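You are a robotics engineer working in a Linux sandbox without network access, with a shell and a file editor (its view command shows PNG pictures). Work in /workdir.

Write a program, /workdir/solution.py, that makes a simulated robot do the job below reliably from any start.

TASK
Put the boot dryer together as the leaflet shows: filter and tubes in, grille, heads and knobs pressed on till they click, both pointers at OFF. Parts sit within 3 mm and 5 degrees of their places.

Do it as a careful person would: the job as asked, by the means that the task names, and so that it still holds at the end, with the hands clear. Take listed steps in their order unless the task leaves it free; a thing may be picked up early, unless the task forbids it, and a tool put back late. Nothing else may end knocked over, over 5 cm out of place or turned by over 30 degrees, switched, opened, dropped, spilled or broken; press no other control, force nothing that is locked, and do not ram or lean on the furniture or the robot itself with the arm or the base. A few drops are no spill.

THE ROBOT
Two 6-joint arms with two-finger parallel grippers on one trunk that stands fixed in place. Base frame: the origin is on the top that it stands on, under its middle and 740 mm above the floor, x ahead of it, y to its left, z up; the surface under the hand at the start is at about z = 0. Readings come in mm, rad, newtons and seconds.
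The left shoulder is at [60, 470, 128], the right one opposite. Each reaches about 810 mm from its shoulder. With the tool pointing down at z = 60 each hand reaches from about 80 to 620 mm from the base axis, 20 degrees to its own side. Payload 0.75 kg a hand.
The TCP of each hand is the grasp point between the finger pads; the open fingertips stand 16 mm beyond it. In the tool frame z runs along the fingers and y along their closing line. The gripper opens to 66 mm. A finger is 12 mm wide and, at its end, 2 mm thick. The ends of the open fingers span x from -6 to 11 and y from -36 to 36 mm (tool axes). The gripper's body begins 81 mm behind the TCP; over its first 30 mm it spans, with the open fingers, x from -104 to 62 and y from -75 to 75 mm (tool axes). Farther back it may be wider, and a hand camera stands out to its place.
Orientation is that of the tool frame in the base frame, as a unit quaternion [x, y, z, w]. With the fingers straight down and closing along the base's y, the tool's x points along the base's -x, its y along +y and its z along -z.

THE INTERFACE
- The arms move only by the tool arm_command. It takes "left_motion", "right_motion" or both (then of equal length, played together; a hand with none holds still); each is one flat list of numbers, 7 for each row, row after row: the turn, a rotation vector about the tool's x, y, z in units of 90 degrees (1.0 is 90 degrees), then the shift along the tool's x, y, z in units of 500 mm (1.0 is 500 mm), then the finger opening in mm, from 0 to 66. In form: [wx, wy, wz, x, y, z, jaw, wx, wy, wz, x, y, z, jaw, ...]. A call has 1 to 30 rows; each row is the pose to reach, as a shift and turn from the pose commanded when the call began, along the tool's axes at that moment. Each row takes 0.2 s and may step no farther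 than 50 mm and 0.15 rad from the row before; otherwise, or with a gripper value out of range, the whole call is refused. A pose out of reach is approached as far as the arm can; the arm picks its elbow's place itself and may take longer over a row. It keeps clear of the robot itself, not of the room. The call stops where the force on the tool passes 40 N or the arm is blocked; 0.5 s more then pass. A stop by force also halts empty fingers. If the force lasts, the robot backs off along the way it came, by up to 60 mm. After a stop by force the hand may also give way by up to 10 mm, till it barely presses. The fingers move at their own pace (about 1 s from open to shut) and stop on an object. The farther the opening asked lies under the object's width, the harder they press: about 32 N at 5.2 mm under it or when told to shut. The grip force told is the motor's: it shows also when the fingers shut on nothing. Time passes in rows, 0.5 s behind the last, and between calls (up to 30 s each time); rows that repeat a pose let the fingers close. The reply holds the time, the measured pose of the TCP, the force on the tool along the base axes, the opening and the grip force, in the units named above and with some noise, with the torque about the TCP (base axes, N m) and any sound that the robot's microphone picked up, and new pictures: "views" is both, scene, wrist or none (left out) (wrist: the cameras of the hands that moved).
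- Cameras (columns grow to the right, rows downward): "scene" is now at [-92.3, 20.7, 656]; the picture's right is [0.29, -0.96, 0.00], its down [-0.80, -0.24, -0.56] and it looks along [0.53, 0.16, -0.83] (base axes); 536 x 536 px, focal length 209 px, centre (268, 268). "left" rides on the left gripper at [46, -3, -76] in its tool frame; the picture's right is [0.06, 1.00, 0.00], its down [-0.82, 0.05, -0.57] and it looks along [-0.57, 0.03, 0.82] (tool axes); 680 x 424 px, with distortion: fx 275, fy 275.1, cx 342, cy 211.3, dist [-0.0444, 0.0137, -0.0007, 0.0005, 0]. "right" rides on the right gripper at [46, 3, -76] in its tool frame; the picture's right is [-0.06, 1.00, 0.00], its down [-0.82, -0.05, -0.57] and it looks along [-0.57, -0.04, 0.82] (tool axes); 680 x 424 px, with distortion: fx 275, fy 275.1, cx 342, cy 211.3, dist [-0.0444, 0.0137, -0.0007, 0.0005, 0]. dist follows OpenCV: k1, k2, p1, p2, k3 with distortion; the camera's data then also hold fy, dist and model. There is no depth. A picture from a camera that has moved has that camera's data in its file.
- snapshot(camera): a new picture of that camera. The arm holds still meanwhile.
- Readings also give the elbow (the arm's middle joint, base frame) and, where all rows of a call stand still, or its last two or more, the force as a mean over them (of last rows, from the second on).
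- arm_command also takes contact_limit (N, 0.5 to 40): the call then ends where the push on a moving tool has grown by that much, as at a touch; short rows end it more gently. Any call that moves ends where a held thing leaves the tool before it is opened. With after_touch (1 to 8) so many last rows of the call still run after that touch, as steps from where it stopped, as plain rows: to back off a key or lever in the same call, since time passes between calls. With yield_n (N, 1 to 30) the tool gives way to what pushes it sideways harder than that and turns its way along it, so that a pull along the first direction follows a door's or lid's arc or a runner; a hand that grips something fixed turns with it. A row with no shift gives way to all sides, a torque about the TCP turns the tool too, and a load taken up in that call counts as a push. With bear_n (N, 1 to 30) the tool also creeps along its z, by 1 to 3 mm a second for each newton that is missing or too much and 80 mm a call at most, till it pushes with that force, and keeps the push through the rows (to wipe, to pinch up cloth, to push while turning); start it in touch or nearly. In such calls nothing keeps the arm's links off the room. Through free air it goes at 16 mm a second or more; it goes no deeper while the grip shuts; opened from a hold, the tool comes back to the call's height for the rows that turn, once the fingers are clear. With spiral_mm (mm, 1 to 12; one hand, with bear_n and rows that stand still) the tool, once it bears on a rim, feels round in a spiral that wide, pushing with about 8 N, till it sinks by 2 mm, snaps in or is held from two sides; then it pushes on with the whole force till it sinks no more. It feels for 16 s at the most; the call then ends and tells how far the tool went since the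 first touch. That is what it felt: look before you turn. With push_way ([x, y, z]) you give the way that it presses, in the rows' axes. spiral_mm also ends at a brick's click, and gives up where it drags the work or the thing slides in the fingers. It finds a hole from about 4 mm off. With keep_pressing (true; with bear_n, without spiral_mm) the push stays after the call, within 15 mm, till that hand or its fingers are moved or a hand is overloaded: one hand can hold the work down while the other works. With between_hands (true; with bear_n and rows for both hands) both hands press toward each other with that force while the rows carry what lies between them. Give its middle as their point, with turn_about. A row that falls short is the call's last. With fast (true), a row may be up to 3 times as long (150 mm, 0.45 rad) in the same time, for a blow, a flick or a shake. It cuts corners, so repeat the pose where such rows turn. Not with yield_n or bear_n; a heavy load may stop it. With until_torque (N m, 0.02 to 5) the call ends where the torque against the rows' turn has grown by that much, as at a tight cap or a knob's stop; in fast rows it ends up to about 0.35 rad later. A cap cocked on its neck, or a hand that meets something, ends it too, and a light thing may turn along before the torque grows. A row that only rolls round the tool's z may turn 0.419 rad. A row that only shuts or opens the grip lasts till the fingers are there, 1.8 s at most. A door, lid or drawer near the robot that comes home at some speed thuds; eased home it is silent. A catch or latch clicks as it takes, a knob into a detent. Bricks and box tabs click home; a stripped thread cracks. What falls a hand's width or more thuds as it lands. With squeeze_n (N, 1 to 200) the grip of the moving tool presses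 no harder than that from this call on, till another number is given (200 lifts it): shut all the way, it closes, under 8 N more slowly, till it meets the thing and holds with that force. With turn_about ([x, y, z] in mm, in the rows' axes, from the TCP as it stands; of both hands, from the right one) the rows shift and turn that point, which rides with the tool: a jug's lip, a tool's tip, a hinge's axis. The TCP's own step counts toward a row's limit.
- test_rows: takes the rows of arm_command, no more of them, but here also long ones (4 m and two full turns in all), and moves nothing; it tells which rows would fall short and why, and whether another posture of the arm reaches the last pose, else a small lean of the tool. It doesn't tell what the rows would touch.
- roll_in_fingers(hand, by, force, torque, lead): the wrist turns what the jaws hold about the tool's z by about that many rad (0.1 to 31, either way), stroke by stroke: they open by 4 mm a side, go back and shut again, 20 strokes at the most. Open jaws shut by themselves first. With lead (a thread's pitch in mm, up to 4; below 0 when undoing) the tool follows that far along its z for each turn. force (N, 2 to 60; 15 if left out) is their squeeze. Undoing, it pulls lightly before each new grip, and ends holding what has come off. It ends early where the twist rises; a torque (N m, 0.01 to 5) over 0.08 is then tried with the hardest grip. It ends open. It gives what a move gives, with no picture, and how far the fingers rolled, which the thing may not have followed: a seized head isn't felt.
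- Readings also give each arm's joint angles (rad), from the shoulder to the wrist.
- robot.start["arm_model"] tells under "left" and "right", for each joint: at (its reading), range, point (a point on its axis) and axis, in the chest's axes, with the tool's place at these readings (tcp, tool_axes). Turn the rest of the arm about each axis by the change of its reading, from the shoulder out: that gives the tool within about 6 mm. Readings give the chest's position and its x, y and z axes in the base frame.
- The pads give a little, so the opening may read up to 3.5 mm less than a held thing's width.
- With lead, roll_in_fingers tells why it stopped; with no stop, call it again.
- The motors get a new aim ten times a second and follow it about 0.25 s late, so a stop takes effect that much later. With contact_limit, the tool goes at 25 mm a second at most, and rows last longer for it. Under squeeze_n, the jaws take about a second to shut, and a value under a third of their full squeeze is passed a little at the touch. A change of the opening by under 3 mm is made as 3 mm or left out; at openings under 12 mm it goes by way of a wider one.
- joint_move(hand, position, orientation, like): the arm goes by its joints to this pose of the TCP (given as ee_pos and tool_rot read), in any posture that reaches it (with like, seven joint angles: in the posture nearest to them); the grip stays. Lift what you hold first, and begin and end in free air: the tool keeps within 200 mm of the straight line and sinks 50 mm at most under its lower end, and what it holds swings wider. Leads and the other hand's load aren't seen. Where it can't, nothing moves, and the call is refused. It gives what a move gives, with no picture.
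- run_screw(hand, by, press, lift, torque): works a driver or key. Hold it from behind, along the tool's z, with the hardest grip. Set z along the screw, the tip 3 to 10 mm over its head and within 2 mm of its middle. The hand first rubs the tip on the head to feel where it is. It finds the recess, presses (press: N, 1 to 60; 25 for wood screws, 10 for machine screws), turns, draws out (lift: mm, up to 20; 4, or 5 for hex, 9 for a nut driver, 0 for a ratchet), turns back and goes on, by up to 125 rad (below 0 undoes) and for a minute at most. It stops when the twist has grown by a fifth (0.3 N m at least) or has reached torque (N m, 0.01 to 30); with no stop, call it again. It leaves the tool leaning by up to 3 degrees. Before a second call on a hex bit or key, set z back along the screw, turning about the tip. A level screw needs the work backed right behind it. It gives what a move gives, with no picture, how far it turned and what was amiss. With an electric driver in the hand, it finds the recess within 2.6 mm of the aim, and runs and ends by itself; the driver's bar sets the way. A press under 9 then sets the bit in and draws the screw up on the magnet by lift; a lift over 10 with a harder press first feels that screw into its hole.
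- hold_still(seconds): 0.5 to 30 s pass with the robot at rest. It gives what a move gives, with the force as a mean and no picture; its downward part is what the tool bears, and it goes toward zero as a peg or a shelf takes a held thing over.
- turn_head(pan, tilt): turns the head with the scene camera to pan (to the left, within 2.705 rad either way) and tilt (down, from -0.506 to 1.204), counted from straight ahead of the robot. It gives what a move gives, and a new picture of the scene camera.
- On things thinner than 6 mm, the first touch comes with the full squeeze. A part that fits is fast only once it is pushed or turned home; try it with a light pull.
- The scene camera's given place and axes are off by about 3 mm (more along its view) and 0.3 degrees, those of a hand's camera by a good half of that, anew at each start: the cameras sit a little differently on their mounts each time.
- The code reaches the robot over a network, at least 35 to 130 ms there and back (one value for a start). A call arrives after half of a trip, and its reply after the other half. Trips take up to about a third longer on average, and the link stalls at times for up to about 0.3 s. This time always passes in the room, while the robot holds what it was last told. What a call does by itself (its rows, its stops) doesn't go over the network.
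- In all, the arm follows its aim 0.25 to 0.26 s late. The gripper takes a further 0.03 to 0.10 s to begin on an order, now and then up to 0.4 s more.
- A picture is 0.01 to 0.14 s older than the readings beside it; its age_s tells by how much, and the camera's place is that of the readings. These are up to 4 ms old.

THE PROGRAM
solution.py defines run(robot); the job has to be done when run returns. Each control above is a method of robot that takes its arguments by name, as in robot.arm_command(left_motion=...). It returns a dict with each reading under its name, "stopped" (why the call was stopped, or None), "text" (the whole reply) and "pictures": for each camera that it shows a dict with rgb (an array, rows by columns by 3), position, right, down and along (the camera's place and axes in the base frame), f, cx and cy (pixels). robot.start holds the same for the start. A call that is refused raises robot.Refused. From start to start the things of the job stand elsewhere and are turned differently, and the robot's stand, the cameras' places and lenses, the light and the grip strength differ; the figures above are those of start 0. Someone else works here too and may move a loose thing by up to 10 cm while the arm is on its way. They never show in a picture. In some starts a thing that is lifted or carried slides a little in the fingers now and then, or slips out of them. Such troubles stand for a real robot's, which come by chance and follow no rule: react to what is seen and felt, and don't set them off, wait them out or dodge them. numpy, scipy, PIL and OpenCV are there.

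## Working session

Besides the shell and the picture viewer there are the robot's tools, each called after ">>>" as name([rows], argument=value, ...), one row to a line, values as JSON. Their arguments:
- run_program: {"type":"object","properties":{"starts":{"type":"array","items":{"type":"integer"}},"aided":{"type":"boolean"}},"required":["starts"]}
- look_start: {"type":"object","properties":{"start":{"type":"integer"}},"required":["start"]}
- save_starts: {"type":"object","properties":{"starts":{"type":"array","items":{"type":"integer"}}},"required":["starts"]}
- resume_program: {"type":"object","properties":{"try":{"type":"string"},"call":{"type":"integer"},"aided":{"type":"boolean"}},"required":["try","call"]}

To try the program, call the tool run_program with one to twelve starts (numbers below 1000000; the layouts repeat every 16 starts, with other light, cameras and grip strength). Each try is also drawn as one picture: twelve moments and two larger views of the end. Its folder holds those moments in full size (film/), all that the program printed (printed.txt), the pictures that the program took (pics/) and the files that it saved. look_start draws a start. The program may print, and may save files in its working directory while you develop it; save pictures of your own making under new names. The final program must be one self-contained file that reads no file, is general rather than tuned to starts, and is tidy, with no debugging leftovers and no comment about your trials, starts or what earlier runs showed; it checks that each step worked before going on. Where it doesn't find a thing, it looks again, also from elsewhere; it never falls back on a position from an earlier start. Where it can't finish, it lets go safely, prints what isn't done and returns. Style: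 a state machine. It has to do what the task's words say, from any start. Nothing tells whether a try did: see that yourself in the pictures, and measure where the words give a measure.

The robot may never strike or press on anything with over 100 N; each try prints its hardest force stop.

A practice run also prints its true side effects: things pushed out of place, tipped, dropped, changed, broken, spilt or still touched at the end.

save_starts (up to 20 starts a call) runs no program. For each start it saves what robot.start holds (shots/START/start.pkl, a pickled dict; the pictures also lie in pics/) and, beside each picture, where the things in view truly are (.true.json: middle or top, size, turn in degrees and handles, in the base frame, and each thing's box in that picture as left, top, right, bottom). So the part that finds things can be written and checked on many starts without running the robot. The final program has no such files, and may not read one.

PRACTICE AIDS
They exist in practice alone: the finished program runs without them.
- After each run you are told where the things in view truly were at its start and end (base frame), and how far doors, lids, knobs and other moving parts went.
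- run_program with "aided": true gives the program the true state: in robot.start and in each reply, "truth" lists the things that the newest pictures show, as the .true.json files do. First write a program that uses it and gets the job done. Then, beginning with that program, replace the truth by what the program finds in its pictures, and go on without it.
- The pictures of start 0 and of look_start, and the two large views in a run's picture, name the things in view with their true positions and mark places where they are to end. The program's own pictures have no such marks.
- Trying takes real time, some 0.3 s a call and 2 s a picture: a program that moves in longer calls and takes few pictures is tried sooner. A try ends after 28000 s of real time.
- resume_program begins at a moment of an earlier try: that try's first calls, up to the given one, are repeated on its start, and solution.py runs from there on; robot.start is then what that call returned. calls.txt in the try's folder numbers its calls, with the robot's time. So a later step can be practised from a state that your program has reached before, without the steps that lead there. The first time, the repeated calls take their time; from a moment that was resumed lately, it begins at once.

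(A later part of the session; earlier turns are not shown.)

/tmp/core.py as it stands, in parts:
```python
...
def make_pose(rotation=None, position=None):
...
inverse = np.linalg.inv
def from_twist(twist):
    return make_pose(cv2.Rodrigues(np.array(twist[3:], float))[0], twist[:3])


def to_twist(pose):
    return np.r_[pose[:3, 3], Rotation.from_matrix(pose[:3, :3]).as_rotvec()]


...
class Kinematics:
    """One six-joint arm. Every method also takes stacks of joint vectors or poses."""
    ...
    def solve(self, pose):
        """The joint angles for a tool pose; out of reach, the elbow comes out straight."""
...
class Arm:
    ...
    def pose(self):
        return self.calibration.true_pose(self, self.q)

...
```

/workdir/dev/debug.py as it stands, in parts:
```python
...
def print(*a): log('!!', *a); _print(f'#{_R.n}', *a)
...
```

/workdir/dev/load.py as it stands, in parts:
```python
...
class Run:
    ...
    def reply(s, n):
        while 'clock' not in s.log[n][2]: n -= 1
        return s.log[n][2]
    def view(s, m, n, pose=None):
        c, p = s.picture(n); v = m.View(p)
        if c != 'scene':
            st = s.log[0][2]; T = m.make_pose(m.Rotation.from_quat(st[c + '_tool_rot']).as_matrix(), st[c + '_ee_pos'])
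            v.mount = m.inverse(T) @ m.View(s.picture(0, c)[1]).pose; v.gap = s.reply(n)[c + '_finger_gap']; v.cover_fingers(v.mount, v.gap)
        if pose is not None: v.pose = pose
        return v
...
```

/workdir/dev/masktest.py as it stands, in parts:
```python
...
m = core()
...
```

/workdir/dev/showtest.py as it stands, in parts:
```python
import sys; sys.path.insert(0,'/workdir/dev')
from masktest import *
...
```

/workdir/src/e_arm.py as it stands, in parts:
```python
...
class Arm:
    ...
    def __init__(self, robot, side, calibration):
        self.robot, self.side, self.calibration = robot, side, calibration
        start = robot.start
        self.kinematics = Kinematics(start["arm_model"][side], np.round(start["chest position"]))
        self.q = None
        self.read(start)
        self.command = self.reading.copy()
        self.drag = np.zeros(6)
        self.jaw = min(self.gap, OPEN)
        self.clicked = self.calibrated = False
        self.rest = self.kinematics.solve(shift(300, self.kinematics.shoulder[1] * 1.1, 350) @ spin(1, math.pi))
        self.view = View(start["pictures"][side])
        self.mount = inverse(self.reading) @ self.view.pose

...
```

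```bash
cd /workdir && cat > /tmp/t.py <<'E'
import sys; sys.path.insert(0,'/workdir/dev')
from showtest import *
R=Run('039_start145')
seen=set()
for f in R.fits:
    n=f[0]
    if n in seen or 'left' not in R.log[n][2].get('pictures',{}) or not 380<n<700: continue
    seen.add(n); v=R.view(m,n); T=v.pose@m.inverse(v.mount); E=f[4]@m.inverse(v.mount)
    print(n,f[1][:10].ljust(10),'q',np.delete(R.reply(n)['left_joint angles'],2),'tcp',T[:3,3].round(),'corr',(E-T)[:3,3].round(1),np.degrees(m.to_twist(m.inverse(T)@E)[3:]).round(1))
E
python3 /tmp/t.py
```

```text
381 dryer base q [ 0.95  0.36  1.07 -0.03  1.6  -0.19] tcp [343.  83. 231.] corr [-4.3 -7.8  3.9] [ 1.9 -4.8 -2. ]
385 boot tube  q [-0.19 -0.4   2.09 -0.05  1.18 -0.02] tcp [342. 533. 201.] corr [9.9 3.2 6.4] [ 2.4 -4.3 -3.2]
388 boot tube  q [-0.18 -0.35  2.15 -0.04  1.06 -0.  ] tcp [354. 530. 168.] corr [10.   3.9  5.3] [ 2.1 -4.2 -3.4]
396 boot tube  q [-0.17 -0.32  2.08 -0.05  1.11  0.  ] tcp [363. 533. 183.] corr [9.9 3.4 5.2] [ 2.2 -4.2 -3.3]
399 boot tube  q [ 1.09  0.27  1.18 -0.05  1.43 -0.05] tcp [296.  43. 245.] corr [-6.5 -7.6  6.2] [ 2.4 -4.5 -2.5]
402 boot tube  q [ 1.2   0.41  1.03 -0.09  1.44  0.07] tcp [266. -10. 228.] corr [-8.3 -7.5  5.8] [ 3.  -4.2 -2.5]
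418 boot tube  q [ 1.2   0.38  1.17 -0.09  1.32  0.07] tcp [263.  -9. 202.] corr [-8.2 -7.5  6. ] [ 2.9 -4.2 -2.8]
422 boot tube  q [ 1.2   0.37  1.18 -0.09  1.3   0.07] tcp [264. -10. 201.] corr [-8.1 -7.6  6.5] [ 2.9 -4.3 -2.9]
426 boot tube  q [ 1.21  0.35  1.23 -0.1   1.25  0.07] tcp [264. -10. 199.] corr [-8.2 -7.4  6.8] [ 2.9 -4.2 -3. ]
433 dryer base q [ 1.21  0.25  1.3  -0.1   1.27  0.07] tcp [255.  15. 221.] corr [-8.4 -7.4  6.6] [ 3.  -4.2 -3. ]
488 glove head q [ 1.39 -0.26  2.31  0.09  1.28 -2.27] tcp [ 81. 258. 100.] corr [-9.3 -9.9  0.2] [-5.4  0.9 -2.9]
491 glove head q [ 1.41 -0.21  2.39  0.11  1.14 -2.27] tcp [ 73. 261.  66.] corr [ -9.  -10.3   1.2] [-5.5  0.9 -3.3]
498 glove head q [ 1.43 -0.23  2.38  0.1   1.17 -2.24] tcp [ 70. 261.  74.] corr [ -9.7 -10.2   1.1] [-5.5  0.7 -3.2]
501 glove head q [ 0.72  0.23  1.27 -0.03  1.54 -0.21] tcp [398. 179. 227.] corr [-0.4 -7.2  4. ] [ 1.8 -4.9 -2.2]
504 glove head q [ 0.84  0.2   1.36 -0.05  1.48 -0.09] tcp [361. 150. 218.] corr [-2.3 -8.1  3.7] [ 2.4 -4.6 -2.4]
528 dryer base q [ 0.84  0.17  1.33 -0.06  1.53 -0.09] tcp [356. 157. 234.] corr [-2.3 -8.3  3.6] [ 2.4 -4.6 -2.1]
532 boot head  q [ 1.18 -0.15  2.22 -0.29  1.41  2.48] tcp [193. 293. 108.] corr [ -8.5 -10.   -5.5] [ 0.2  5.5 -2.7]
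535 boot head  q [ 1.14 -0.1   2.31 -0.31  1.28  2.49] tcp [199. 308.  73.] corr [ -8.1 -10.1  -5.6] [ 0.2  5.5 -3. ]
542 boot head  q [ 1.12 -0.16  2.33 -0.31  1.31  2.46] tcp [199. 317.  84.] corr [ -7.9 -10.1  -5.8] [ 0.3  5.5 -2.9]
545 boot head  q [ 0.87  0.3   1.02 -0.04  1.57 -0.07] tcp [384. 104. 278.] corr [-3.2 -6.8  6.2] [ 2.4 -4.5 -2.2]
548 boot head  q [ 0.98  0.27  1.09 -0.07  1.5   0.04] tcp [343.  75. 272.] corr [-5.  -7.4  6.1] [ 2.8 -4.2 -2.3]
572 dryer base q [ 0.98  0.21  1.15 -0.08  1.51  0.04] tcp [334.  90. 280.] corr [-5.1 -7.5  5.8] [ 2.9 -4.2 -2.3]
576 boot head  q [ 0.35 -0.09  2.23 -0.38  1.49  2.53] tcp [271. 469. 106.] corr [ 4.2 -4.2 -8.7] [-0.2  5.6 -2.4]
579 boot head  q [ 0.32 -0.05  2.33 -0.41  1.37  2.55] tcp [261. 483.  74.] corr [ 4.2 -4.1 -9.1] [-0.2  5.6 -2.8]
587 boot head  q [ 0.28 -0.14  2.36 -0.43  1.41  2.49] tcp [250. 499.  91.] corr [ 4.8 -3.6 -9.2] [ 0.   5.5 -2.7]
590 boot head  q [ 1.32  0.32  1.07 -0.17  1.35  0.17] tcp [220. -31. 266.] corr [-10.5  -6.4   7. ] [ 3.2 -3.8 -2.8]
598 boot head  q [ 0.55  0.52  1.43 -0.38  1.7   2.45] tcp [429. 328.  88.] corr [ 2.8 -3.8 -8.9] [ 0.3  5.6 -1.9]
612 dryer base q [ 0.36  0.44  0.64 -0.05  2.02 -2.79] tcp [488. 314. 317.] corr [ 5.9 -0.6  3. ] [-4.2  3.5 -0.9]
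614 dryer base q [ 0.87  0.59  0.36 -0.05  1.96 -2.18] tcp [395.  86. 325.] corr [-1.1 -4.2  5.9] [-5.4  0.7 -0.9]
616 dryer base q [ 0.08 -0.23  1.48 -0.05  1.83 -2.13] tcp [347. 455. 330.] corr [7.8 1.4 3.2] [-5.4  0.1 -1.4]
619 dryer base q [ 1.64  0.2   0.89 -0.07  1.91  2.08] tcp [ 42.  58. 350.] corr [-14.7  -7.5   4.5] [ 2.5  4.9 -1.2]
621 dryer base q [ 1.32 -0.56  1.79 -0.05  1.56  2.75] tcp [128. 237. 327.] corr [-10.8  -8.4   8. ] [-1.   5.4 -2.2]
641 dryer base q [ 0.39 -0.65  1.94 -0.07  1.46 -2.63] tcp [278. 394. 304.] corr [ 3.6 -3.3  8.2] [-4.7  2.7 -2.5]
643 dryer base q [ 0.34  0.38  0.6  -0.05  1.93 -2.19] tcp [499. 322. 358.] corr [ 4.4 -0.1  5.8] [-5.5  0.7 -1.1]
646 dryer base q [ 1.41 -0.33  1.55 -0.07  2.02  1.27] tcp [107. 253. 336.] corr [-12.7  -9.3   0.4] [ 5.   1.6 -0.9]
648 dryer base q [ 1.28  0.33  0.83 -0.06  1.87  2.16] tcp [201.  41. 312.] corr [-8.3 -8.8  4.1] [ 2.1  5.2 -1.3]
650 dryer base q [ 0.52  0.11  1.17 -0.06  1.38  2.56] tcp [475. 246. 330.] corr [ 2.6 -3.3 10. ] [ 0.1  5.6 -2.7]
676 boot head  q [ 0.37 -0.04  2.11 -0.01  0.8  -0.11] tcp [401. 341.  95.] corr [ 6.4 -1.3  6.4] [ 1.3 -4.5 -4.2]
679 boot head  q [ 0.37  0.06  2.11 -0.01  0.71 -0.11] tcp [412. 335.  62.] corr [ 6.8 -0.5  5.5] [ 1.  -4.6 -4.3]
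688 boot head  q [ 0.38  0.08  2.04 -0.02  0.77 -0.09] tcp [423. 328.  72.] corr [ 6.3 -1.   5.2] [ 1.3 -4.6 -4.2]
691 boot head  q [ 1.29  0.47  0.78 -0.07  1.66 -0.01] tcp [217. -27. 271.] corr [-9.7 -6.7  5.7] [ 2.7 -4.4 -1.9]
694 boot head  q [ 1.19  0.44  0.83 -0.03  1.61 -0.1 ] tcp [262. -11. 270.] corr [-8.  -6.6  6.4] [ 2.2 -4.7 -2.1]
```

```bash
cd /workdir && cat > /tmp/t.py <<'E'
import sys; sys.path.insert(0,'/workdir/dev')
from showtest import *
R=Run('039_start145')
rows=np.array(R.log[589][1]['left_motion']).reshape(-1,7)
T=[m.from_twist(np.r_[r[3:6]*500,r[:3]*np.pi/2]) for r in rows]
r=R.log[589][2]; E=m.make_pose(m.Rotation.from_quat(r['left_tool_rot']).as_matrix(),r['left_ee_pos'])
K=m.Kinematics(R.log[0][2]['arm_model']['left'],np.array([0,0,128.]))
for t in T[-11:]:
    P=E@m.inverse(T[-1])@t; print(P[:3,3].round(),K.solve(P).round(2))
print({k:v for k,v in R.log[590][2].items() if k!='pictures'}); print(R.log[590][2]['pictures']['left']['age_s'])
# how far does the tool move between a reply and the following snapshot, against the size of the next fit's twist?
rows=[]
for d in sorted(glob.glob('/workdir/runs/03[69]_*')):
    Q=Run(os.path.basename(d)); st=Q.log[0][2]; mount={}
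    for c in ('left','right'):
        p=st['pictures'][c]; cam=m.make_pose(np.array([p['right'],p['down'],p['along']]).T,p['position'])
        mount[c]=m.inverse(m.make_pose(m.Rotation.from_quat(st[c+'_tool_rot']).as_matrix(),st[c+'_ee_pos']))@cam
    for n,(name,kw,r) in enumerate(Q.log):
        c=kw.get('camera')
        if name=='snapshot' and c!='scene' and Q.log[n-1][0]=='arm_command':
            b=Q.log[n-1][2]; cam=m.make_pose(m.Rotation.from_quat(b[c+'_tool_rot']).as_matrix(),b[c+'_ee_pos'])@mount[c]
            rows.append((np.linalg.norm(cam[:3,3]-r['pictures'][c]['position']),os.path.basename(d),n,len(Q.log[n-1][1].get(c+'_motion',[]))//7))
rows.sort(reverse=True); print(len(rows),np.percentile([r[0] for r in rows],[50,90,99])); print([(round(a,1),b,c,d) for a,b,c,d in rows[:10]])
E
python3 /tmp/t.py
```

```text
[228. -31. 340.] [ 1.31  0.55  0.42 -0.17  1.79  0.16]
[223. -36. 340.] [ 1.32  0.56  0.41 -0.17  1.79  0.14]
[218. -40. 340.] [ 1.33  0.56  0.39 -0.16  1.78  0.12]
[218. -40. 340.] [ 1.33  0.56  0.39 -0.16  1.78  0.12]
[218. -41. 336.] [ 1.33  0.54  0.45 -0.16  1.75  0.12]
[220. -43. 325.] [ 1.33  0.5   0.56 -0.16  1.67  0.13]
[221. -43. 308.] [ 1.33  0.44  0.73 -0.17  1.56  0.14]
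[221. -39. 288.] [ 1.33  0.38  0.9  -0.17  1.45  0.16]
[220. -35. 273.] [ 1.33  0.34  1.01 -0.17  1.38  0.17]
[220. -32. 266.] [ 1.32  0.32  1.07 -0.17  1.34  0.17]
[220. -32. 266.] [ 1.32  0.32  1.07 -0.17  1.34  0.17]
{'stopped': None, 'text': 'taken', 'taken': ''}
0.13
2449 [0.89 1.59 2.53]
[(np.float64(3.0), '039_start139', 498, 4), (np.float64(2.8), '036_start125', 432, 2), (np.float64(2.8), '036_start132', 156, 2), (np.float64(2.7), '039_start145', 614, 20), (np.float64(2.7), '036_start132', 23, 5), (np.float64(2.7), '036_start125', 429, 13), (np.float64(2.7), '039_start139', 360, 30), (np.float64(2.7), '039_start143', 430, 4), (np.float64(2.7), '039_start139', 267, 27), (np.float64(2.7), '039_start139', 491, 3)]
```

```bash
cd /workdir && ls && wc -l src/*.py && ls runs | tail -20
```

```text
dev
pics
runs
shots
solution.py
src
start0
   153 src/a_geometry.py
   176 src/b_shapes.py
   230 src/c_vision.py
   285 src/d_finding.py
   248 src/e_arm.py
   278 src/f_plan.py
   160 src/g_bench.py
   646 src/h_job.py
  2176 total
036_start130
036_start131
036_start132
036_start133
036_start134
036_start135
037_start124
038_start124
039_start136
039_start137
039_start138
039_start139
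039_start140
039_start141
039_start142
039_start143
039_start144
039_start145
039_start146
039_start156
```

```bash
cd /workdir && cat src/c_vision.py
```

```text
# ---------------------------------------------------------------- pictures

FINGER_OUTLINE = np.array([[10.5, -0.3, 17.5], [10.5, 3, 17.5], [22.5, 28, -39], [25, 28, -46], [25, 90, -46],
                           [-24, 90, -62], [-22, 0.8, -60], [-2, -0.3, 12]])


class View:
    """A picture with its lens. Its pose is the camera's: x to the right, y down, z along the view."""

    def __init__(self, picture):
        self.rgb = cv2.GaussianBlur(np.asarray(picture["rgb"], np.float32), (0, 0), 0.6)
        self.size = np.array(self.rgb.shape[1::-1])
        self.focal = np.array([picture["f"], picture.get("fy", picture["f"])])
        self.centre = np.array([picture["cx"], picture["cy"]])
        self.lens = np.array(picture.get("dist", np.zeros(5)))
        axes = Rotation.from_matrix(np.array([picture["right"], picture["down"], picture["along"]]).T)
        self.pose = make_pose(axes.as_matrix(), picture["position"])
        self.covered = np.zeros(self.rgb.shape[:2], np.uint8)
        self.blockers = []

    def pixels(self, points):
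        """Projects points that are given in the camera's frame."""
        flat = np.clip(points[..., :2] / np.maximum(points[..., 2:], 1.0), -4, 4)
        x, y = flat[..., 0], flat[..., 1]
        k1, k2, p1, p2 = self.lens[:4]
        square = np.minimum(x * x + y * y, 2.5)
        radial = 1 + k1 * square + k2 * square ** 2
        bent = np.stack([x * radial + 2 * p1 * x * y + p2 * (square + 2 * x * x),
                         y * radial + 2 * p2 * x * y + p1 * (square + 2 * y * y)], -1)
        return bent * self.focal + self.centre

    def project(self, points):
        return self.pixels(apply(inverse(self.pose), points))

    def cover_fingers(self, mount, gap):
        for side in (-1, 1):
            outline = (FINGER_OUTLINE + (0, gap / 2, 0)) * (1, side, 1)
            dense = np.vstack([np.linspace(a, b, 8) for a, b in zip(outline, np.roll(outline, -1, 0))])
            cv2.fillPoly(self.covered, [np.round(self.pixels(apply(inverse(mount), dense))).astype(np.int32)], 1)
        self.covered = cv2.dilate(self.covered, np.ones((9, 9), np.uint8))

    def hull(self, points):
        """A mask of the pixels that the convex hull of the points fills."""
        local = apply(inverse(self.pose), points)
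        mask = np.zeros_like(self.covered)
        if (local[:, 2] > 20).sum() > 2:
            cv2.fillConvexPoly(mask, cv2.convexHull(np.round(self.pixels(local[local[:, 2] > 20])).astype(np.int32)), 1)
        return mask

    def lookup(self, image, pixels):
        index = np.clip(np.round(pixels).astype(int), 0, self.size - 1)
        return image[index[..., 1], index[..., 0]]

    def sample(self, image, pixels):
        grid = pixels.reshape(len(pixels), -1, 2).astype(np.float32)
        values = cv2.remap(image, grid[..., 0], grid[..., 1], cv2.INTER_LINEAR, borderMode=cv2.BORDER_REPLICATE)
        return values.reshape(pixels.shape[:-1] + image.shape[2:])

    def shows(self, pixels):
        inside = ((pixels > 3) & (pixels < self.size - 4)).all(-1)
        return inside & (self.lookup(self.covered, pixels) == 0)


def hidden_by(solids, points, eye, growth):
    """Which points lie behind one of the upright cylinders (x, y, radius, bottom, top), seen from the eye."""
    ray = eye - points
    rise = np.where(np.abs(ray[:, 2]) < 1e-6, 1e-6, ray[:, 2])
    run = np.maximum((ray[:, :2] ** 2).sum(1), 1e-9)
    hidden = np.zeros(len(points), bool)
    for x, y, radius, bottom, top in solids:
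        ends = np.sort([(bottom - growth - points[:, 2]) / rise, (top + growth - points[:, 2]) / rise], 0)
        offset = points[:, :2] - (x, y)
        first, last = np.maximum(ends[0], 0), np.minimum(ends[1], 1)
        share = np.clip(-(offset * ray[:, :2]).sum(1) / run, first, np.maximum(first, last))
        hidden |= (first < last) & (np.linalg.norm(offset + share[:, None] * ray[:, :2], axis=1) < radius + growth)
    return hidden


def in_sight(view, thing, points):
    """Which of the points, given in the base frame, no other known thing hides."""
    clear = np.ones(len(points), bool)
    for other in view.blockers:
        if other is not thing:
            local = inverse(other.pose)
            own, eye = apply(local, points), apply(local, view.pose[:3, 3])
            clear &= ~hidden_by(other.kind.solids, own, eye, 1.0)
            if other.kind is HOUSING:
                clear &= ~HOUSING.hides(own, eye)
    return clear


class Outline:
    """The visible edges of a thing at a trial pose, as they fall into a picture."""

    def __init__(self, view, thing, pose):
        local = inverse(view.pose) @ pose
        eye = inverse(local)[:3, 3]
        edges = thing.kind.edges(eye)
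        edges = edges[~hidden_by(thing.kind.solids, edges[:, :3], eye, -0.05)]
        pixels = view.pixels(apply(local, edges[:, :3]))
        edges = edges[view.shows(pixels) & in_sight(view, thing, apply(pose, edges[:, :3]))]
        points = edges[:, :3]
        self.pixels = view.pixels(apply(local, points))

        def flow(directions):
            return (view.pixels(apply(local, points + 0.01 * directions)) - self.pixels) / 0.01

        self.along = unit(flow(edges[:, 3:6]))
        self.normal = self.along[:, ::-1] * (-1, 1)
        self.polarity = np.sign((flow(edges[:, 6:]) * self.normal).sum(1))
        self.flow = np.stack([flow(axis) for axis in np.eye(3)]
                             + [flow(np.cross(axis, points) / 100) * 100 for axis in np.eye(3)], -1)

    def strength(self, steps):
        """How strong an edge of the expected sort each colour step across the outline is."""
        polarity = self.polarity.reshape((-1,) + (1,) * (steps.ndim - 2))
        return np.where(polarity == 0, np.sqrt((steps ** 2).mean(-1)), np.maximum(polarity * steps.mean(-1), 0))

    def profiles(self, view, reach):
        """The edge strength on a short line across each sample, in half pixels."""
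        offsets = np.arange(-reach - 1, reach + 1.1, 0.5)
        line = self.pixels[:, None] + self.normal[:, None] * offsets[:, None]
        colours = sum(view.sample(view.rgb, line + aside * self.along[:, None]) for aside in (-1, 0, 1)) / 3
        strength = self.strength(colours[:, 2:] - colours[:, :-2])
        return offsets[1:-1], strength * view.shows(line[:, 1:-1])


@dataclass
class Fit:
    twist: np.ndarray
    covariance: np.ndarray
    matched: float
    count: int
    score: float


def rough_poses(view, thing, covariance):
    """A few twists within the uncertainty that lay the thing's outline on edges of the picture."""
    outline = Outline(view, thing, thing.pose)
    if len(outline.pixels) < 12:
        return []
    root = np.linalg.cholesky(covariance)
    doubt = np.sqrt(((outline.flow @ root) ** 2).sum((1, 2)).mean())
    starts = [np.zeros(6)]
    if doubt < 2:
        return starts
    smooth = cv2.GaussianBlur(view.rgb, (0, 0), min(2.2, 0.7 + doubt / 8))
    slopes = [cv2.Sobel(smooth, -1, *order) / 8 * (view.covered == 0)[..., None] for order in ((1, 0), (0, 1))]
    random = np.random.default_rng(0)

    def rate(draws):
        pixels = outline.pixels[:, None] + np.einsum("nij,kj->nki", outline.flow, draws @ root.T)
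        steps = sum(view.lookup(slopes[i], pixels) * outline.normal[:, i, None, None] for i in (0, 1))
        strength = outline.strength(steps)
        return (strength / (strength + 2.5)).mean(0) - 0.002 * (draws ** 2).sum(1)

    draws = random.normal(size=(int(min(5000, 400 + 12 * doubt ** 2)), 6)) * 1.4
    rating = rate(draws)
    for _ in range(3):
        best = draws[rating.argmax()]
        for scale in (4, 2):
            near = best + random.normal(size=(120, 6)) * min(0.7, scale / doubt)
            near[0] = best
            best = near[rate(near).argmax()]
        starts.append(root @ best)
        apart = np.abs(outline.flow[::6] @ root @ (draws - best).T).max(1).mean(0)
        rating[apart < 4] = -1
    return starts


def refine_pose(view, thing, covariance, twist):
    prior = inverse(covariance)
    for width in (2.5, 1.2, 0.7):
        outline = Outline(view, thing, thing.pose @ from_twist(twist))
        count = len(outline.pixels)
        if count < 12:
            return None
        offsets, strength = outline.profiles(view, math.ceil(2.5 * width))
        before, middle, after = strength[:, :-2], strength[:, 1:-1], strength[:, 2:]
        peaks = np.where((middle >= before) & (middle > after) & (middle > 1.5), middle / (middle + 5), 0)
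        places = offsets[1:-1] + 0.25 * (before - after) / np.minimum(before - 2 * middle + after, -1e-6)
        jacobian = np.einsum("ni,nij->nj", outline.normal, outline.flow)
        step, rows = np.zeros(6), np.arange(count)
        for _ in range(5):
            misses = np.where(peaks > 0, places, 99) - (jacobian @ step)[:, None]
            support = peaks / (1 + (misses / width) ** 2) ** 2
            chosen = support.argmax(1)
            weight, miss = support[rows, chosen], misses[rows, chosen]
            information = jacobian.T @ (jacobian * weight[:, None])
            step += np.linalg.solve(information + prior, jacobian.T @ (weight * miss) - prior @ (twist + step))
        twist = to_twist(from_twist(twist) @ from_twist(step))
    matched = float(((np.abs(miss) < 0.8) & (peaks[rows, chosen] > 0.3)).mean())
    score = (weight.sum() - 0.5 * twist @ prior @ twist) / (count + 20)
    return Fit(twist, inverse(information + prior), matched, count, score)


def fit_thing(view, thing, covariance):
    """The twist that takes the thing's pose to where the picture shows it, or None if it is out of view."""
    fits = [refine_pose(view, thing, covariance, start) for start in rough_poses(view, thing, covariance)]
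    return max((fit for fit in fits if fit), key=lambda fit: fit.score, default=None)


def right_way_round(view, part):
    """By how many edge samples the picture speaks for the part's ends being as they are thought, and not swapped."""
    view = copy.copy(view)
    view.blockers = [thing for thing in view.blockers if thing is not part]
    fits = [refine_pose(view, Thing(Marked(part.kind), pose), spread(1, 1, 1, 0.01, 0.01, 0.001), np.zeros(6))
            for pose in (part.pose, part.pose @ part.kind.flip)]
    return np.subtract(*[(fit.matched - 0.5) * fit.count if fit else 0.0 for fit in fits])


def pointer_angle(view, knob):
    """The way that the stripe on a knob points, in the knob's frame, or None if it doesn't show."""
    def green(angles, along, across):
        points = np.c_[grid(along, across), np.full(len(along) * len(across), knob.kind.height + 0.4)]
        pixels = view.project(apply(knob.pose, points @ spin(2, -angles)[:, :3, :3]))
        return view.sample(view.rgb, pixels)[..., 1] * (1 if knob.kind.colour == "red" else -1)

    if unit(apply(inverse(knob.pose), view.pose[:3, 3]) - knob.kind.height * UP)[2] < math.sin(18 * DEG):
        return None
    angles, along, across = np.arange(0, 360, 2) * DEG, np.linspace(5.5, 13, 12), np.linspace(-3.5, 3.5, 29)
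    rays = green(angles, along, [-1, 0, 1]).mean(1)
    plain, angle = np.median(rays), angles[rays.argmax()]
    if rays.max() - plain < 20:
        return None
    stripe = green(np.array([angle]), along, across).reshape(len(along), -1) - plain
    weight = np.maximum(stripe - 0.4 * stripe.max(1, keepdims=True), 1e-6)
    return angle + math.atan(np.polyfit(along, weight @ across / weight.sum(1), 1)[0])
```

```bash
cd /workdir && cat src/h_job.py | head -340
```

```text
# ---------------------------------------------------------------- the job

class Job:
    """A state machine: each state is a method that does one stage of the work and returns the next state."""
    SETBACKS = 8
    HARDEST_PUSH = 33.0

    def __init__(self, robot):
        self.robot = robot
        self.calibration = Calibration()
        self.arms = [Arm(robot, side, self.calibration) for side in ("left", "right")]
        self.bench = Bench(robot, self.arms, self.calibration)
        self.planner = Planner(self.arms, self.bench.things)
        self.step = self.part = self.tool = self.grip = self.aside = self.turn = None
        self.setbacks = self.rounds = self.misses = self.tamps = self.unfound = 0

    def run(self):
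        state = self.stow
        while state:
            try:
                state = state()
            except (Hindered, self.robot.Refused) as trouble:
                print(f"{state.__name__}: {trouble}")
                self.setbacks += 1
                if state == self.give_up:
                    break
                if state in (self.approach, self.take):
                    self.planner.shunned.append(self.part.pose @ self.tool)
                if isinstance(trouble, Slipped) and self.bench.held:
                    state = self.follow_slip
                else:
                    state = self.recover if self.setbacks < self.SETBACKS else self.give_up
        undone = [step.kind.name for step in self.bench.steps if not step.part or not self.at_off(step)]
        print("Not done: " + ", ".join(undone) if undone else "The boot dryer is put together.")

    # ------------------------------------------------------------ helpers

    @property
    def load(self):
        return part_balls(self.part.kind, self.grip) if self.bench.held else None

    def go(self, arm, pose):
        load = self.load if arm is self.arm else None
        route = self.planner.route(arm, pose, arm.gap, load, without=(self.bench.held,))
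        if route is None:
            raise Hindered(f"no free way for the {arm.side} arm")
        arm.travel(route)

    def park(self, keep=None):
        for arm in self.arms:
            if arm is not keep and not arm.parked:
                self.go(arm, arm.kinematics.forward(arm.rest))
        if self.bench.held:
            self.part.pose = self.arm.pose @ self.grip

    def back_off(self, arm):
        """Draws the hand back along its fingers, if they are empty, and then up, as far as there is room."""
        holding = arm is self.arm and self.bench.held
        for back, rise in ((0, 40),) if holding else ((50, 0), (0, 50)):
            pose = moved(arm.pose @ shift(z=-back), rise * UP)
            q = arm.kinematics.solve(np.array([arm.pose, pose]))
            room = self.planner.clearance(arm, q, arm.gap, without=(self.bench.held,))
            if arm.reaches(pose) and (holding or arm.margin(q[1]) > -0.06) and room[1] > min(room[0] - 2, 10):
                arm.move(pose)

    def would_see(self, arm, pose):
        """The hand camera's view, without a picture, from a pose of the tool."""
        view = copy.copy(arm.view)
        view.pose, view.covered, view.blockers = pose @ arm.mount, np.zeros_like(view.covered), self.bench.things
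        view.cover_fingers(arm.mount, arm.gap)
        return view

    def viewpoint(self, arm, thing, poses, extra=0.0):
        """The one of the tool poses from which the hand camera sees the thing best, or None."""
        cost = self.planner.rate(arm, poses[:, None], arm.gap, load=self.load, without=(self.bench.held,)) + extra
        for index in np.flatnonzero(cost < np.inf):
            if self.bench.held:
                self.part.pose = poses[index] @ self.grip
            cost[index] += 600 / (len(Outline(self.would_see(arm, poses[index]), thing, thing.pose).pixels) + 10)
        return poses[cost.argmin()] if cost.min() < np.inf else None

    def lookouts(self, arm, count=5):
        """Tool poses from which the hand camera sees most of the table between them."""
        x, y, _ = arm.kinematics.shoulder
        draws = self.planner.random.uniform((-20, 200, 305, -20, -160), (105, 620, 380, 50, 160), (1500, 5))
        poses = np.array([shift(x, y) @ spin(2, -np.sign(y) * bearing * DEG) @ shift(reach, 0, z)
                          @ spin(1, math.pi - tilt * DEG) @ spin(2, roll * DEG)
                          for bearing, reach, z, tilt, roll in draws])
        poses = poses[self.planner.rate(arm, poses[:, None], OPEN) < 4.5][:250]
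        spots = spots_round((280, 0.45 * y), 420, 30)[:, :3]
        spots = spots[(spots[:, 0] > 0) & (spots[:, 0] < 620)]
        spots[:, 2] = support(spots, self.bench.dryer) + 15
        sights = []
        for pose in poses:
            view = self.would_see(arm, pose)
            seen = view.shows(view.project(spots)) & in_sight(view, None, spots)
            sights.append(seen * np.minimum(1, 420 / np.linalg.norm(spots - view.pose[:3, 3], axis=1)))
        chosen, covered = [], np.zeros(len(spots))
        for _ in range(min(count, len(poses))):
            chosen.append(np.maximum(sights, covered).sum(1).argmax())
            covered = np.maximum(covered, sights[chosen[-1]])
        return sorted(poses[chosen], key=lambda pose: arm.kinematics.solve(pose)[5])

    def look_in_hand(self):
        """Takes a picture and finds how the part sits between the fingers."""
        arm, part = self.arm, self.part
        if arm.gap < 2 * part.kind.radius - 8:
            raise Slipped("the fingers are empty")
        view = arm.look()
        part.pose = gripped = arm.pose @ self.grip
        firm, slid = [carried_over(doubt, inverse(self.grip) @ shift(z=PAD))
                      for doubt in (spread(1.5, 1, 1.5, 0.015, 0.04, 0.015), spread(6, 1.5, 6, 0.03, 0.2, 0.03))]
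        score = matched = 0.0
        for rise, doubt in ((0, firm), (0, slid), (-12, slid), (-24, slid), (12, slid)):
            trial = Thing(part.kind, moved(gripped, rise * UP))
            fit = None if rise and matched > 0.7 else fit_thing(view, trial, doubt)
            if fit and fit.matched > 0.45 and fit.score > 1.08 * score:
                part.pose, score, matched = trial.pose @ from_twist(fit.twist), fit.score, fit.matched
        if part.kind.pointer:
            self.read_pointer(view, part)
        self.grip = inverse(arm.pose) @ part.pose
        return view

    @staticmethod
    def read_pointer(view, knob):
        """Turns the knob's frame so that its y runs along the pointer."""
        angle = pointer_angle(view, knob)
        if angle is not None:
            knob.pose, knob.aimed = knob.pose @ spin(2, angle - math.pi / 2), True
        return angle is not None

    @staticmethod
    def at_off(step):
        return not step.kind.pointer or (step.part.aimed and abs(heading(step.sits)) < 2.5 * DEG)

    @staticmethod
    def entered(step, sits):
        """Whether a part with that pose over its seat has found its way in."""
        return np.hypot(*sits[:2, 3]) < 3.5 and lean(sits) < 16 * DEG and abs(sits[2, 3]) < step.entry - 2

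    def over(self, height):
        """The tool's pose that holds the part that high over its goal."""
        goal = self.bench.goal(self.step) if self.aside is None else self.aside
        return moved(goal @ self.turn, height * UP) @ inverse(self.grip)

    @property
    def fingertips(self):
        """How high the fingertips are above the held part's bottom."""
        return apply(inverse(self.grip), [(x, 0, 16) for x in (-6, 11)])[:, 2].min()

    @property
    def on_tube(self):
        """Whether the held part is a head that has gone some way onto its tube."""
        if not (self.step.below and self.deliver == self.carry):
            return False
        sits = inverse(self.bench.goal(self.step)) @ self.arm.pose @ self.grip
        return np.hypot(*sits[:2, 3]) < 12 and abs(sits[2, 3]) < 12

    @property
    def deliver(self):
        return self.carry if self.aside is None and self.bench.host(self.step) else self.put_aside

    @property
    def host_slot(self):
        return "part" if self.step.below else "dryer"

    def lower(self, floor, entry, hardest):
        """Lowers the held part, pushing harder where it doesn't sink, till it clicks, reaches the floor or sticks.

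        It gives the height at which the part ends. On the rim of the entry, the push stays light. A tube leans
        with whatever pushes it, so over one the hand steers against its own drift.
        """
        arm, force, steering = self.arm, 0.0, np.zeros(3)
        trail = arm.trail_toward(moved(arm.pose, -10 * UP))
        arm.clicked = False
        height = arm.pose[2, 3] - self.over(0)[2, 3]
        for _ in range(36 + int(height / 2)):
            limit, asked = (hardest, hardest + 12) if height < entry - 4 else (7, 13)
            if arm.clicked or height < floor + 0.8 or force > asked or (force > 3 and arm.force[2] > limit):
                break
            pose = self.over(max(height - (2 if force else 4), floor - 1))
            arm.push(moved(pose, steering), trail, force)
            if self.step.below:
                steering[:2] = np.clip(steering[:2] + 0.5 * ((pose - arm.pose) @ self.grip)[:2, 3], -7, 7)
            before, height = height, arm.pose[2, 3] - self.over(0)[2, 3]
            force = force + 3.5 if before - height < 0.8 else max(0.0, force - (before - height))
        return height

    def open_up(self, pose, way=0.0):
        """Opens the fingers as wide as there is room for, at a pose and on that much of the way back from it."""
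        arm, part = self.arm, self.part
        q = arm.kinematics.solve(np.array([pose @ shift(z=-back) for back in np.linspace(0, way, 4)]))
        opening = max(np.linspace(OPEN, opening_for(part.kind), 3),
                      key=lambda gap: min(self.planner.clearance(arm, q, gap, without=(part,)).min(), 8))
        if opening != arm.jaw:
            arm.set_jaw(opening)

    def let_go(self):
        """Opens the fingers and draws the hand back."""
        arm = self.arm
        self.part.pose, self.bench.held = arm.pose @ self.grip, None
        self.open_up(arm.pose, 55)
        arm.move(arm.pose @ shift(z=-55), step=12)
        self.open_up(arm.pose)

    # ------------------------------------------------------------ states

    def stow(self):
        """Draws both arms up and aside, out of the head camera's view."""
        for arm in self.arms:
            arm.travel([np.r_[arm.q[0], arm.rest[1:]], arm.rest])
        return self.survey

    def survey(self):
        """Finds the dryer, the leaflet and the parts with the head camera."""
        bench = self.bench
        self.park()
        bench.follow_dryer()
        for pan, tilt in ((0.3, 0.9), (-0.3, 0.9), (0.0, 1.1), (None, None)):
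            view = bench.scene()
            if bench.find_fixtures(view):
                break
            if pan is None:
                raise Hindered("the dryer or its leaflet isn't to be seen")
            self.robot.turn_head(pan=pan, tilt=tilt)
        bench.review(view)
        if not self.arms[0].calibrated:
            bench.search([view], bench.SURE)
        return self.deliver if bench.held else self.calibrate

    def calibrate(self):
        """Learns an arm's errors from three looks at the dryer."""
        arm = next((arm for arm in self.arms if not arm.calibrated), None)
        if not arm:
            return self.search if len(self.bench.missing) > self.unfound else self.choose
        dryer, sightings = self.bench.dryer, 0
        away = dryer.pose[:3, 3] - arm.kinematics.shoulder
        above = shift(*dryer.pose[:2, 3]) @ spin(2, math.atan2(away[1], away[0]))
        self.planner.floor = 165.0 * bool(self.bench.missing)
        for swing, tilt in ((0, 15), (-35, 10), (35, 10)):
            turned = spin(2, swing * DEG) @ spin(1, math.pi - tilt * DEG)
            offsets = grid((-50, -100, -150, -200), (-40, 0, 40), (200, 240))
            pose = self.viewpoint(arm, dryer, np.array([above @ shift(*offset) @ turned for offset in offsets]))
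            if pose is not None:
                self.go(arm, pose)
                sightings += self.bench.observe(arm, arm.look(), "dryer")
        self.park()
        self.planner.floor = 0.0
        if not sightings or not self.bench.dryer_stayed(self.bench.scene()):
            self.calibration.forget(arm)
            raise Hindered(f"the {arm.side} hand's camera doesn't find the dryer in its place")
        arm.calibrated = True
        return self.calibrate

    def search(self):
        """Looks over the table with all cameras for the parts that are missing."""
        bench, views = self.bench, [self.bench.scene()]
        self.planner.floor = 280.0
        for arm in self.arms:
            for pose in self.lookouts(arm):
                self.go(arm, pose)
                view = arm.look()
                bench.observe(arm, view, "dryer")
                views.append(bench.mask_robot(view, arm))
            self.park()
        self.planner.floor = 0.0
        for least in (bench.SURE, bench.LIKELY):
            bench.search(views, least)
        self.unfound = len(bench.missing)
        return self.choose

    def choose(self):
        """Picks the next step, a part for it and a grasp."""
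        bench, planner = self.bench, self.planner
        pending = [step for step in bench.steps if not step.part or not self.at_off(step)]
        if not pending:
            return None
        self.rounds += 1
        if self.rounds > 4 * self.SETBACKS:
            return self.give_up
        self.aside, self.tamps, self.misses = None, 0, 0
        planner.whim, planner.daring = 0.7 * max(self.setbacks - 1, 0), min(2.0 * max(self.setbacks - 1, 0), 6)
        pending.sort(key=lambda step: bool(step.part) and not step.part.aimed)
        if pending[0].part:
            pairs = [(pending[0].part, pending[0])]
        else:
            pairs = [(part, step) for step in pending if step.kind is pending[0].kind
                     for part in bench.loose if part.kind is step.kind]
        if not pairs:
            self.unfound = 0
            raise Hindered(f"no {pending[0].kind.name} is to be seen")
        for part, _ in pairs:
            if part.kind.marks and lean(part.pose) > 40 * DEG and not part.inspected:
                self.part = part
                return self.inspect
        grasp, self.part, self.step = self.best_pair(pairs)
        if not grasp:
            grasp, self.aside, self.part, self.step = self.make_way(pairs)
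        self.arm, self.tool = grasp.arm, grasp.tool
        return self.approach

    def best_pair(self, pairs):
        """The grasp, part and step that are easiest, counting what that leaves for the other part of a pair."""
        plans = [(self.planner.grasp(part, self.next_pose(step)), part, step) for part, step in pairs]

        def cost(plan):
            left = [min(grasp.cost, 25) if grasp else 25 for grasp, part, step in plans
                    if part is not plan[1] and step is not plan[2]]
            return plan[0].cost + 0.9 * min(left, default=0) if plan[0] else np.inf

        return min(plans, key=cost)

    def next_pose(self, step):
        """Where the step's part goes next: to its seat or, if it is a knob that sits there, some way toward OFF."""
        if step.part:
            return step.part.pose @ spin(2, -np.clip(heading(step.sits), -48 * DEG, 48 * DEG))
        return self.bench.goal(step)

    def make_way(self, pairs):
        """A grasp that puts a part aside: one of the wanted parts, to be gripped anew, or else a neighbour of one."""
        loose = self.bench.loose
        for part, step in pairs:
            plan = part in loose and self.planner.relay(part, self.bench.goal(step))
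            if plan:
                return *plan, part, step
        for part, step in pairs:
            distances = {other: thing_distance(apply(other.pose, other.kind.height / 2 * UP), part) for other in loose}
            near = [other for other in sorted(loose, key=distances.get) if other is not part and distances[other] < 170]
            for others in [[other] for other in near] + [near]:
                if self.planner.blocked_by(part, self.next_pose(step), others):
                    for other in others:
                        plan = self.planner.clear_away(other, part)
                        if plan:
                            return *plan, other, step
        raise Hindered(f"the {pairs[0][0].kind.name} can't be gripped")

    def inspect(self):
        """Looks at an end of a part that has fallen over, to tell its top from its foot."""
        part = self.part
```

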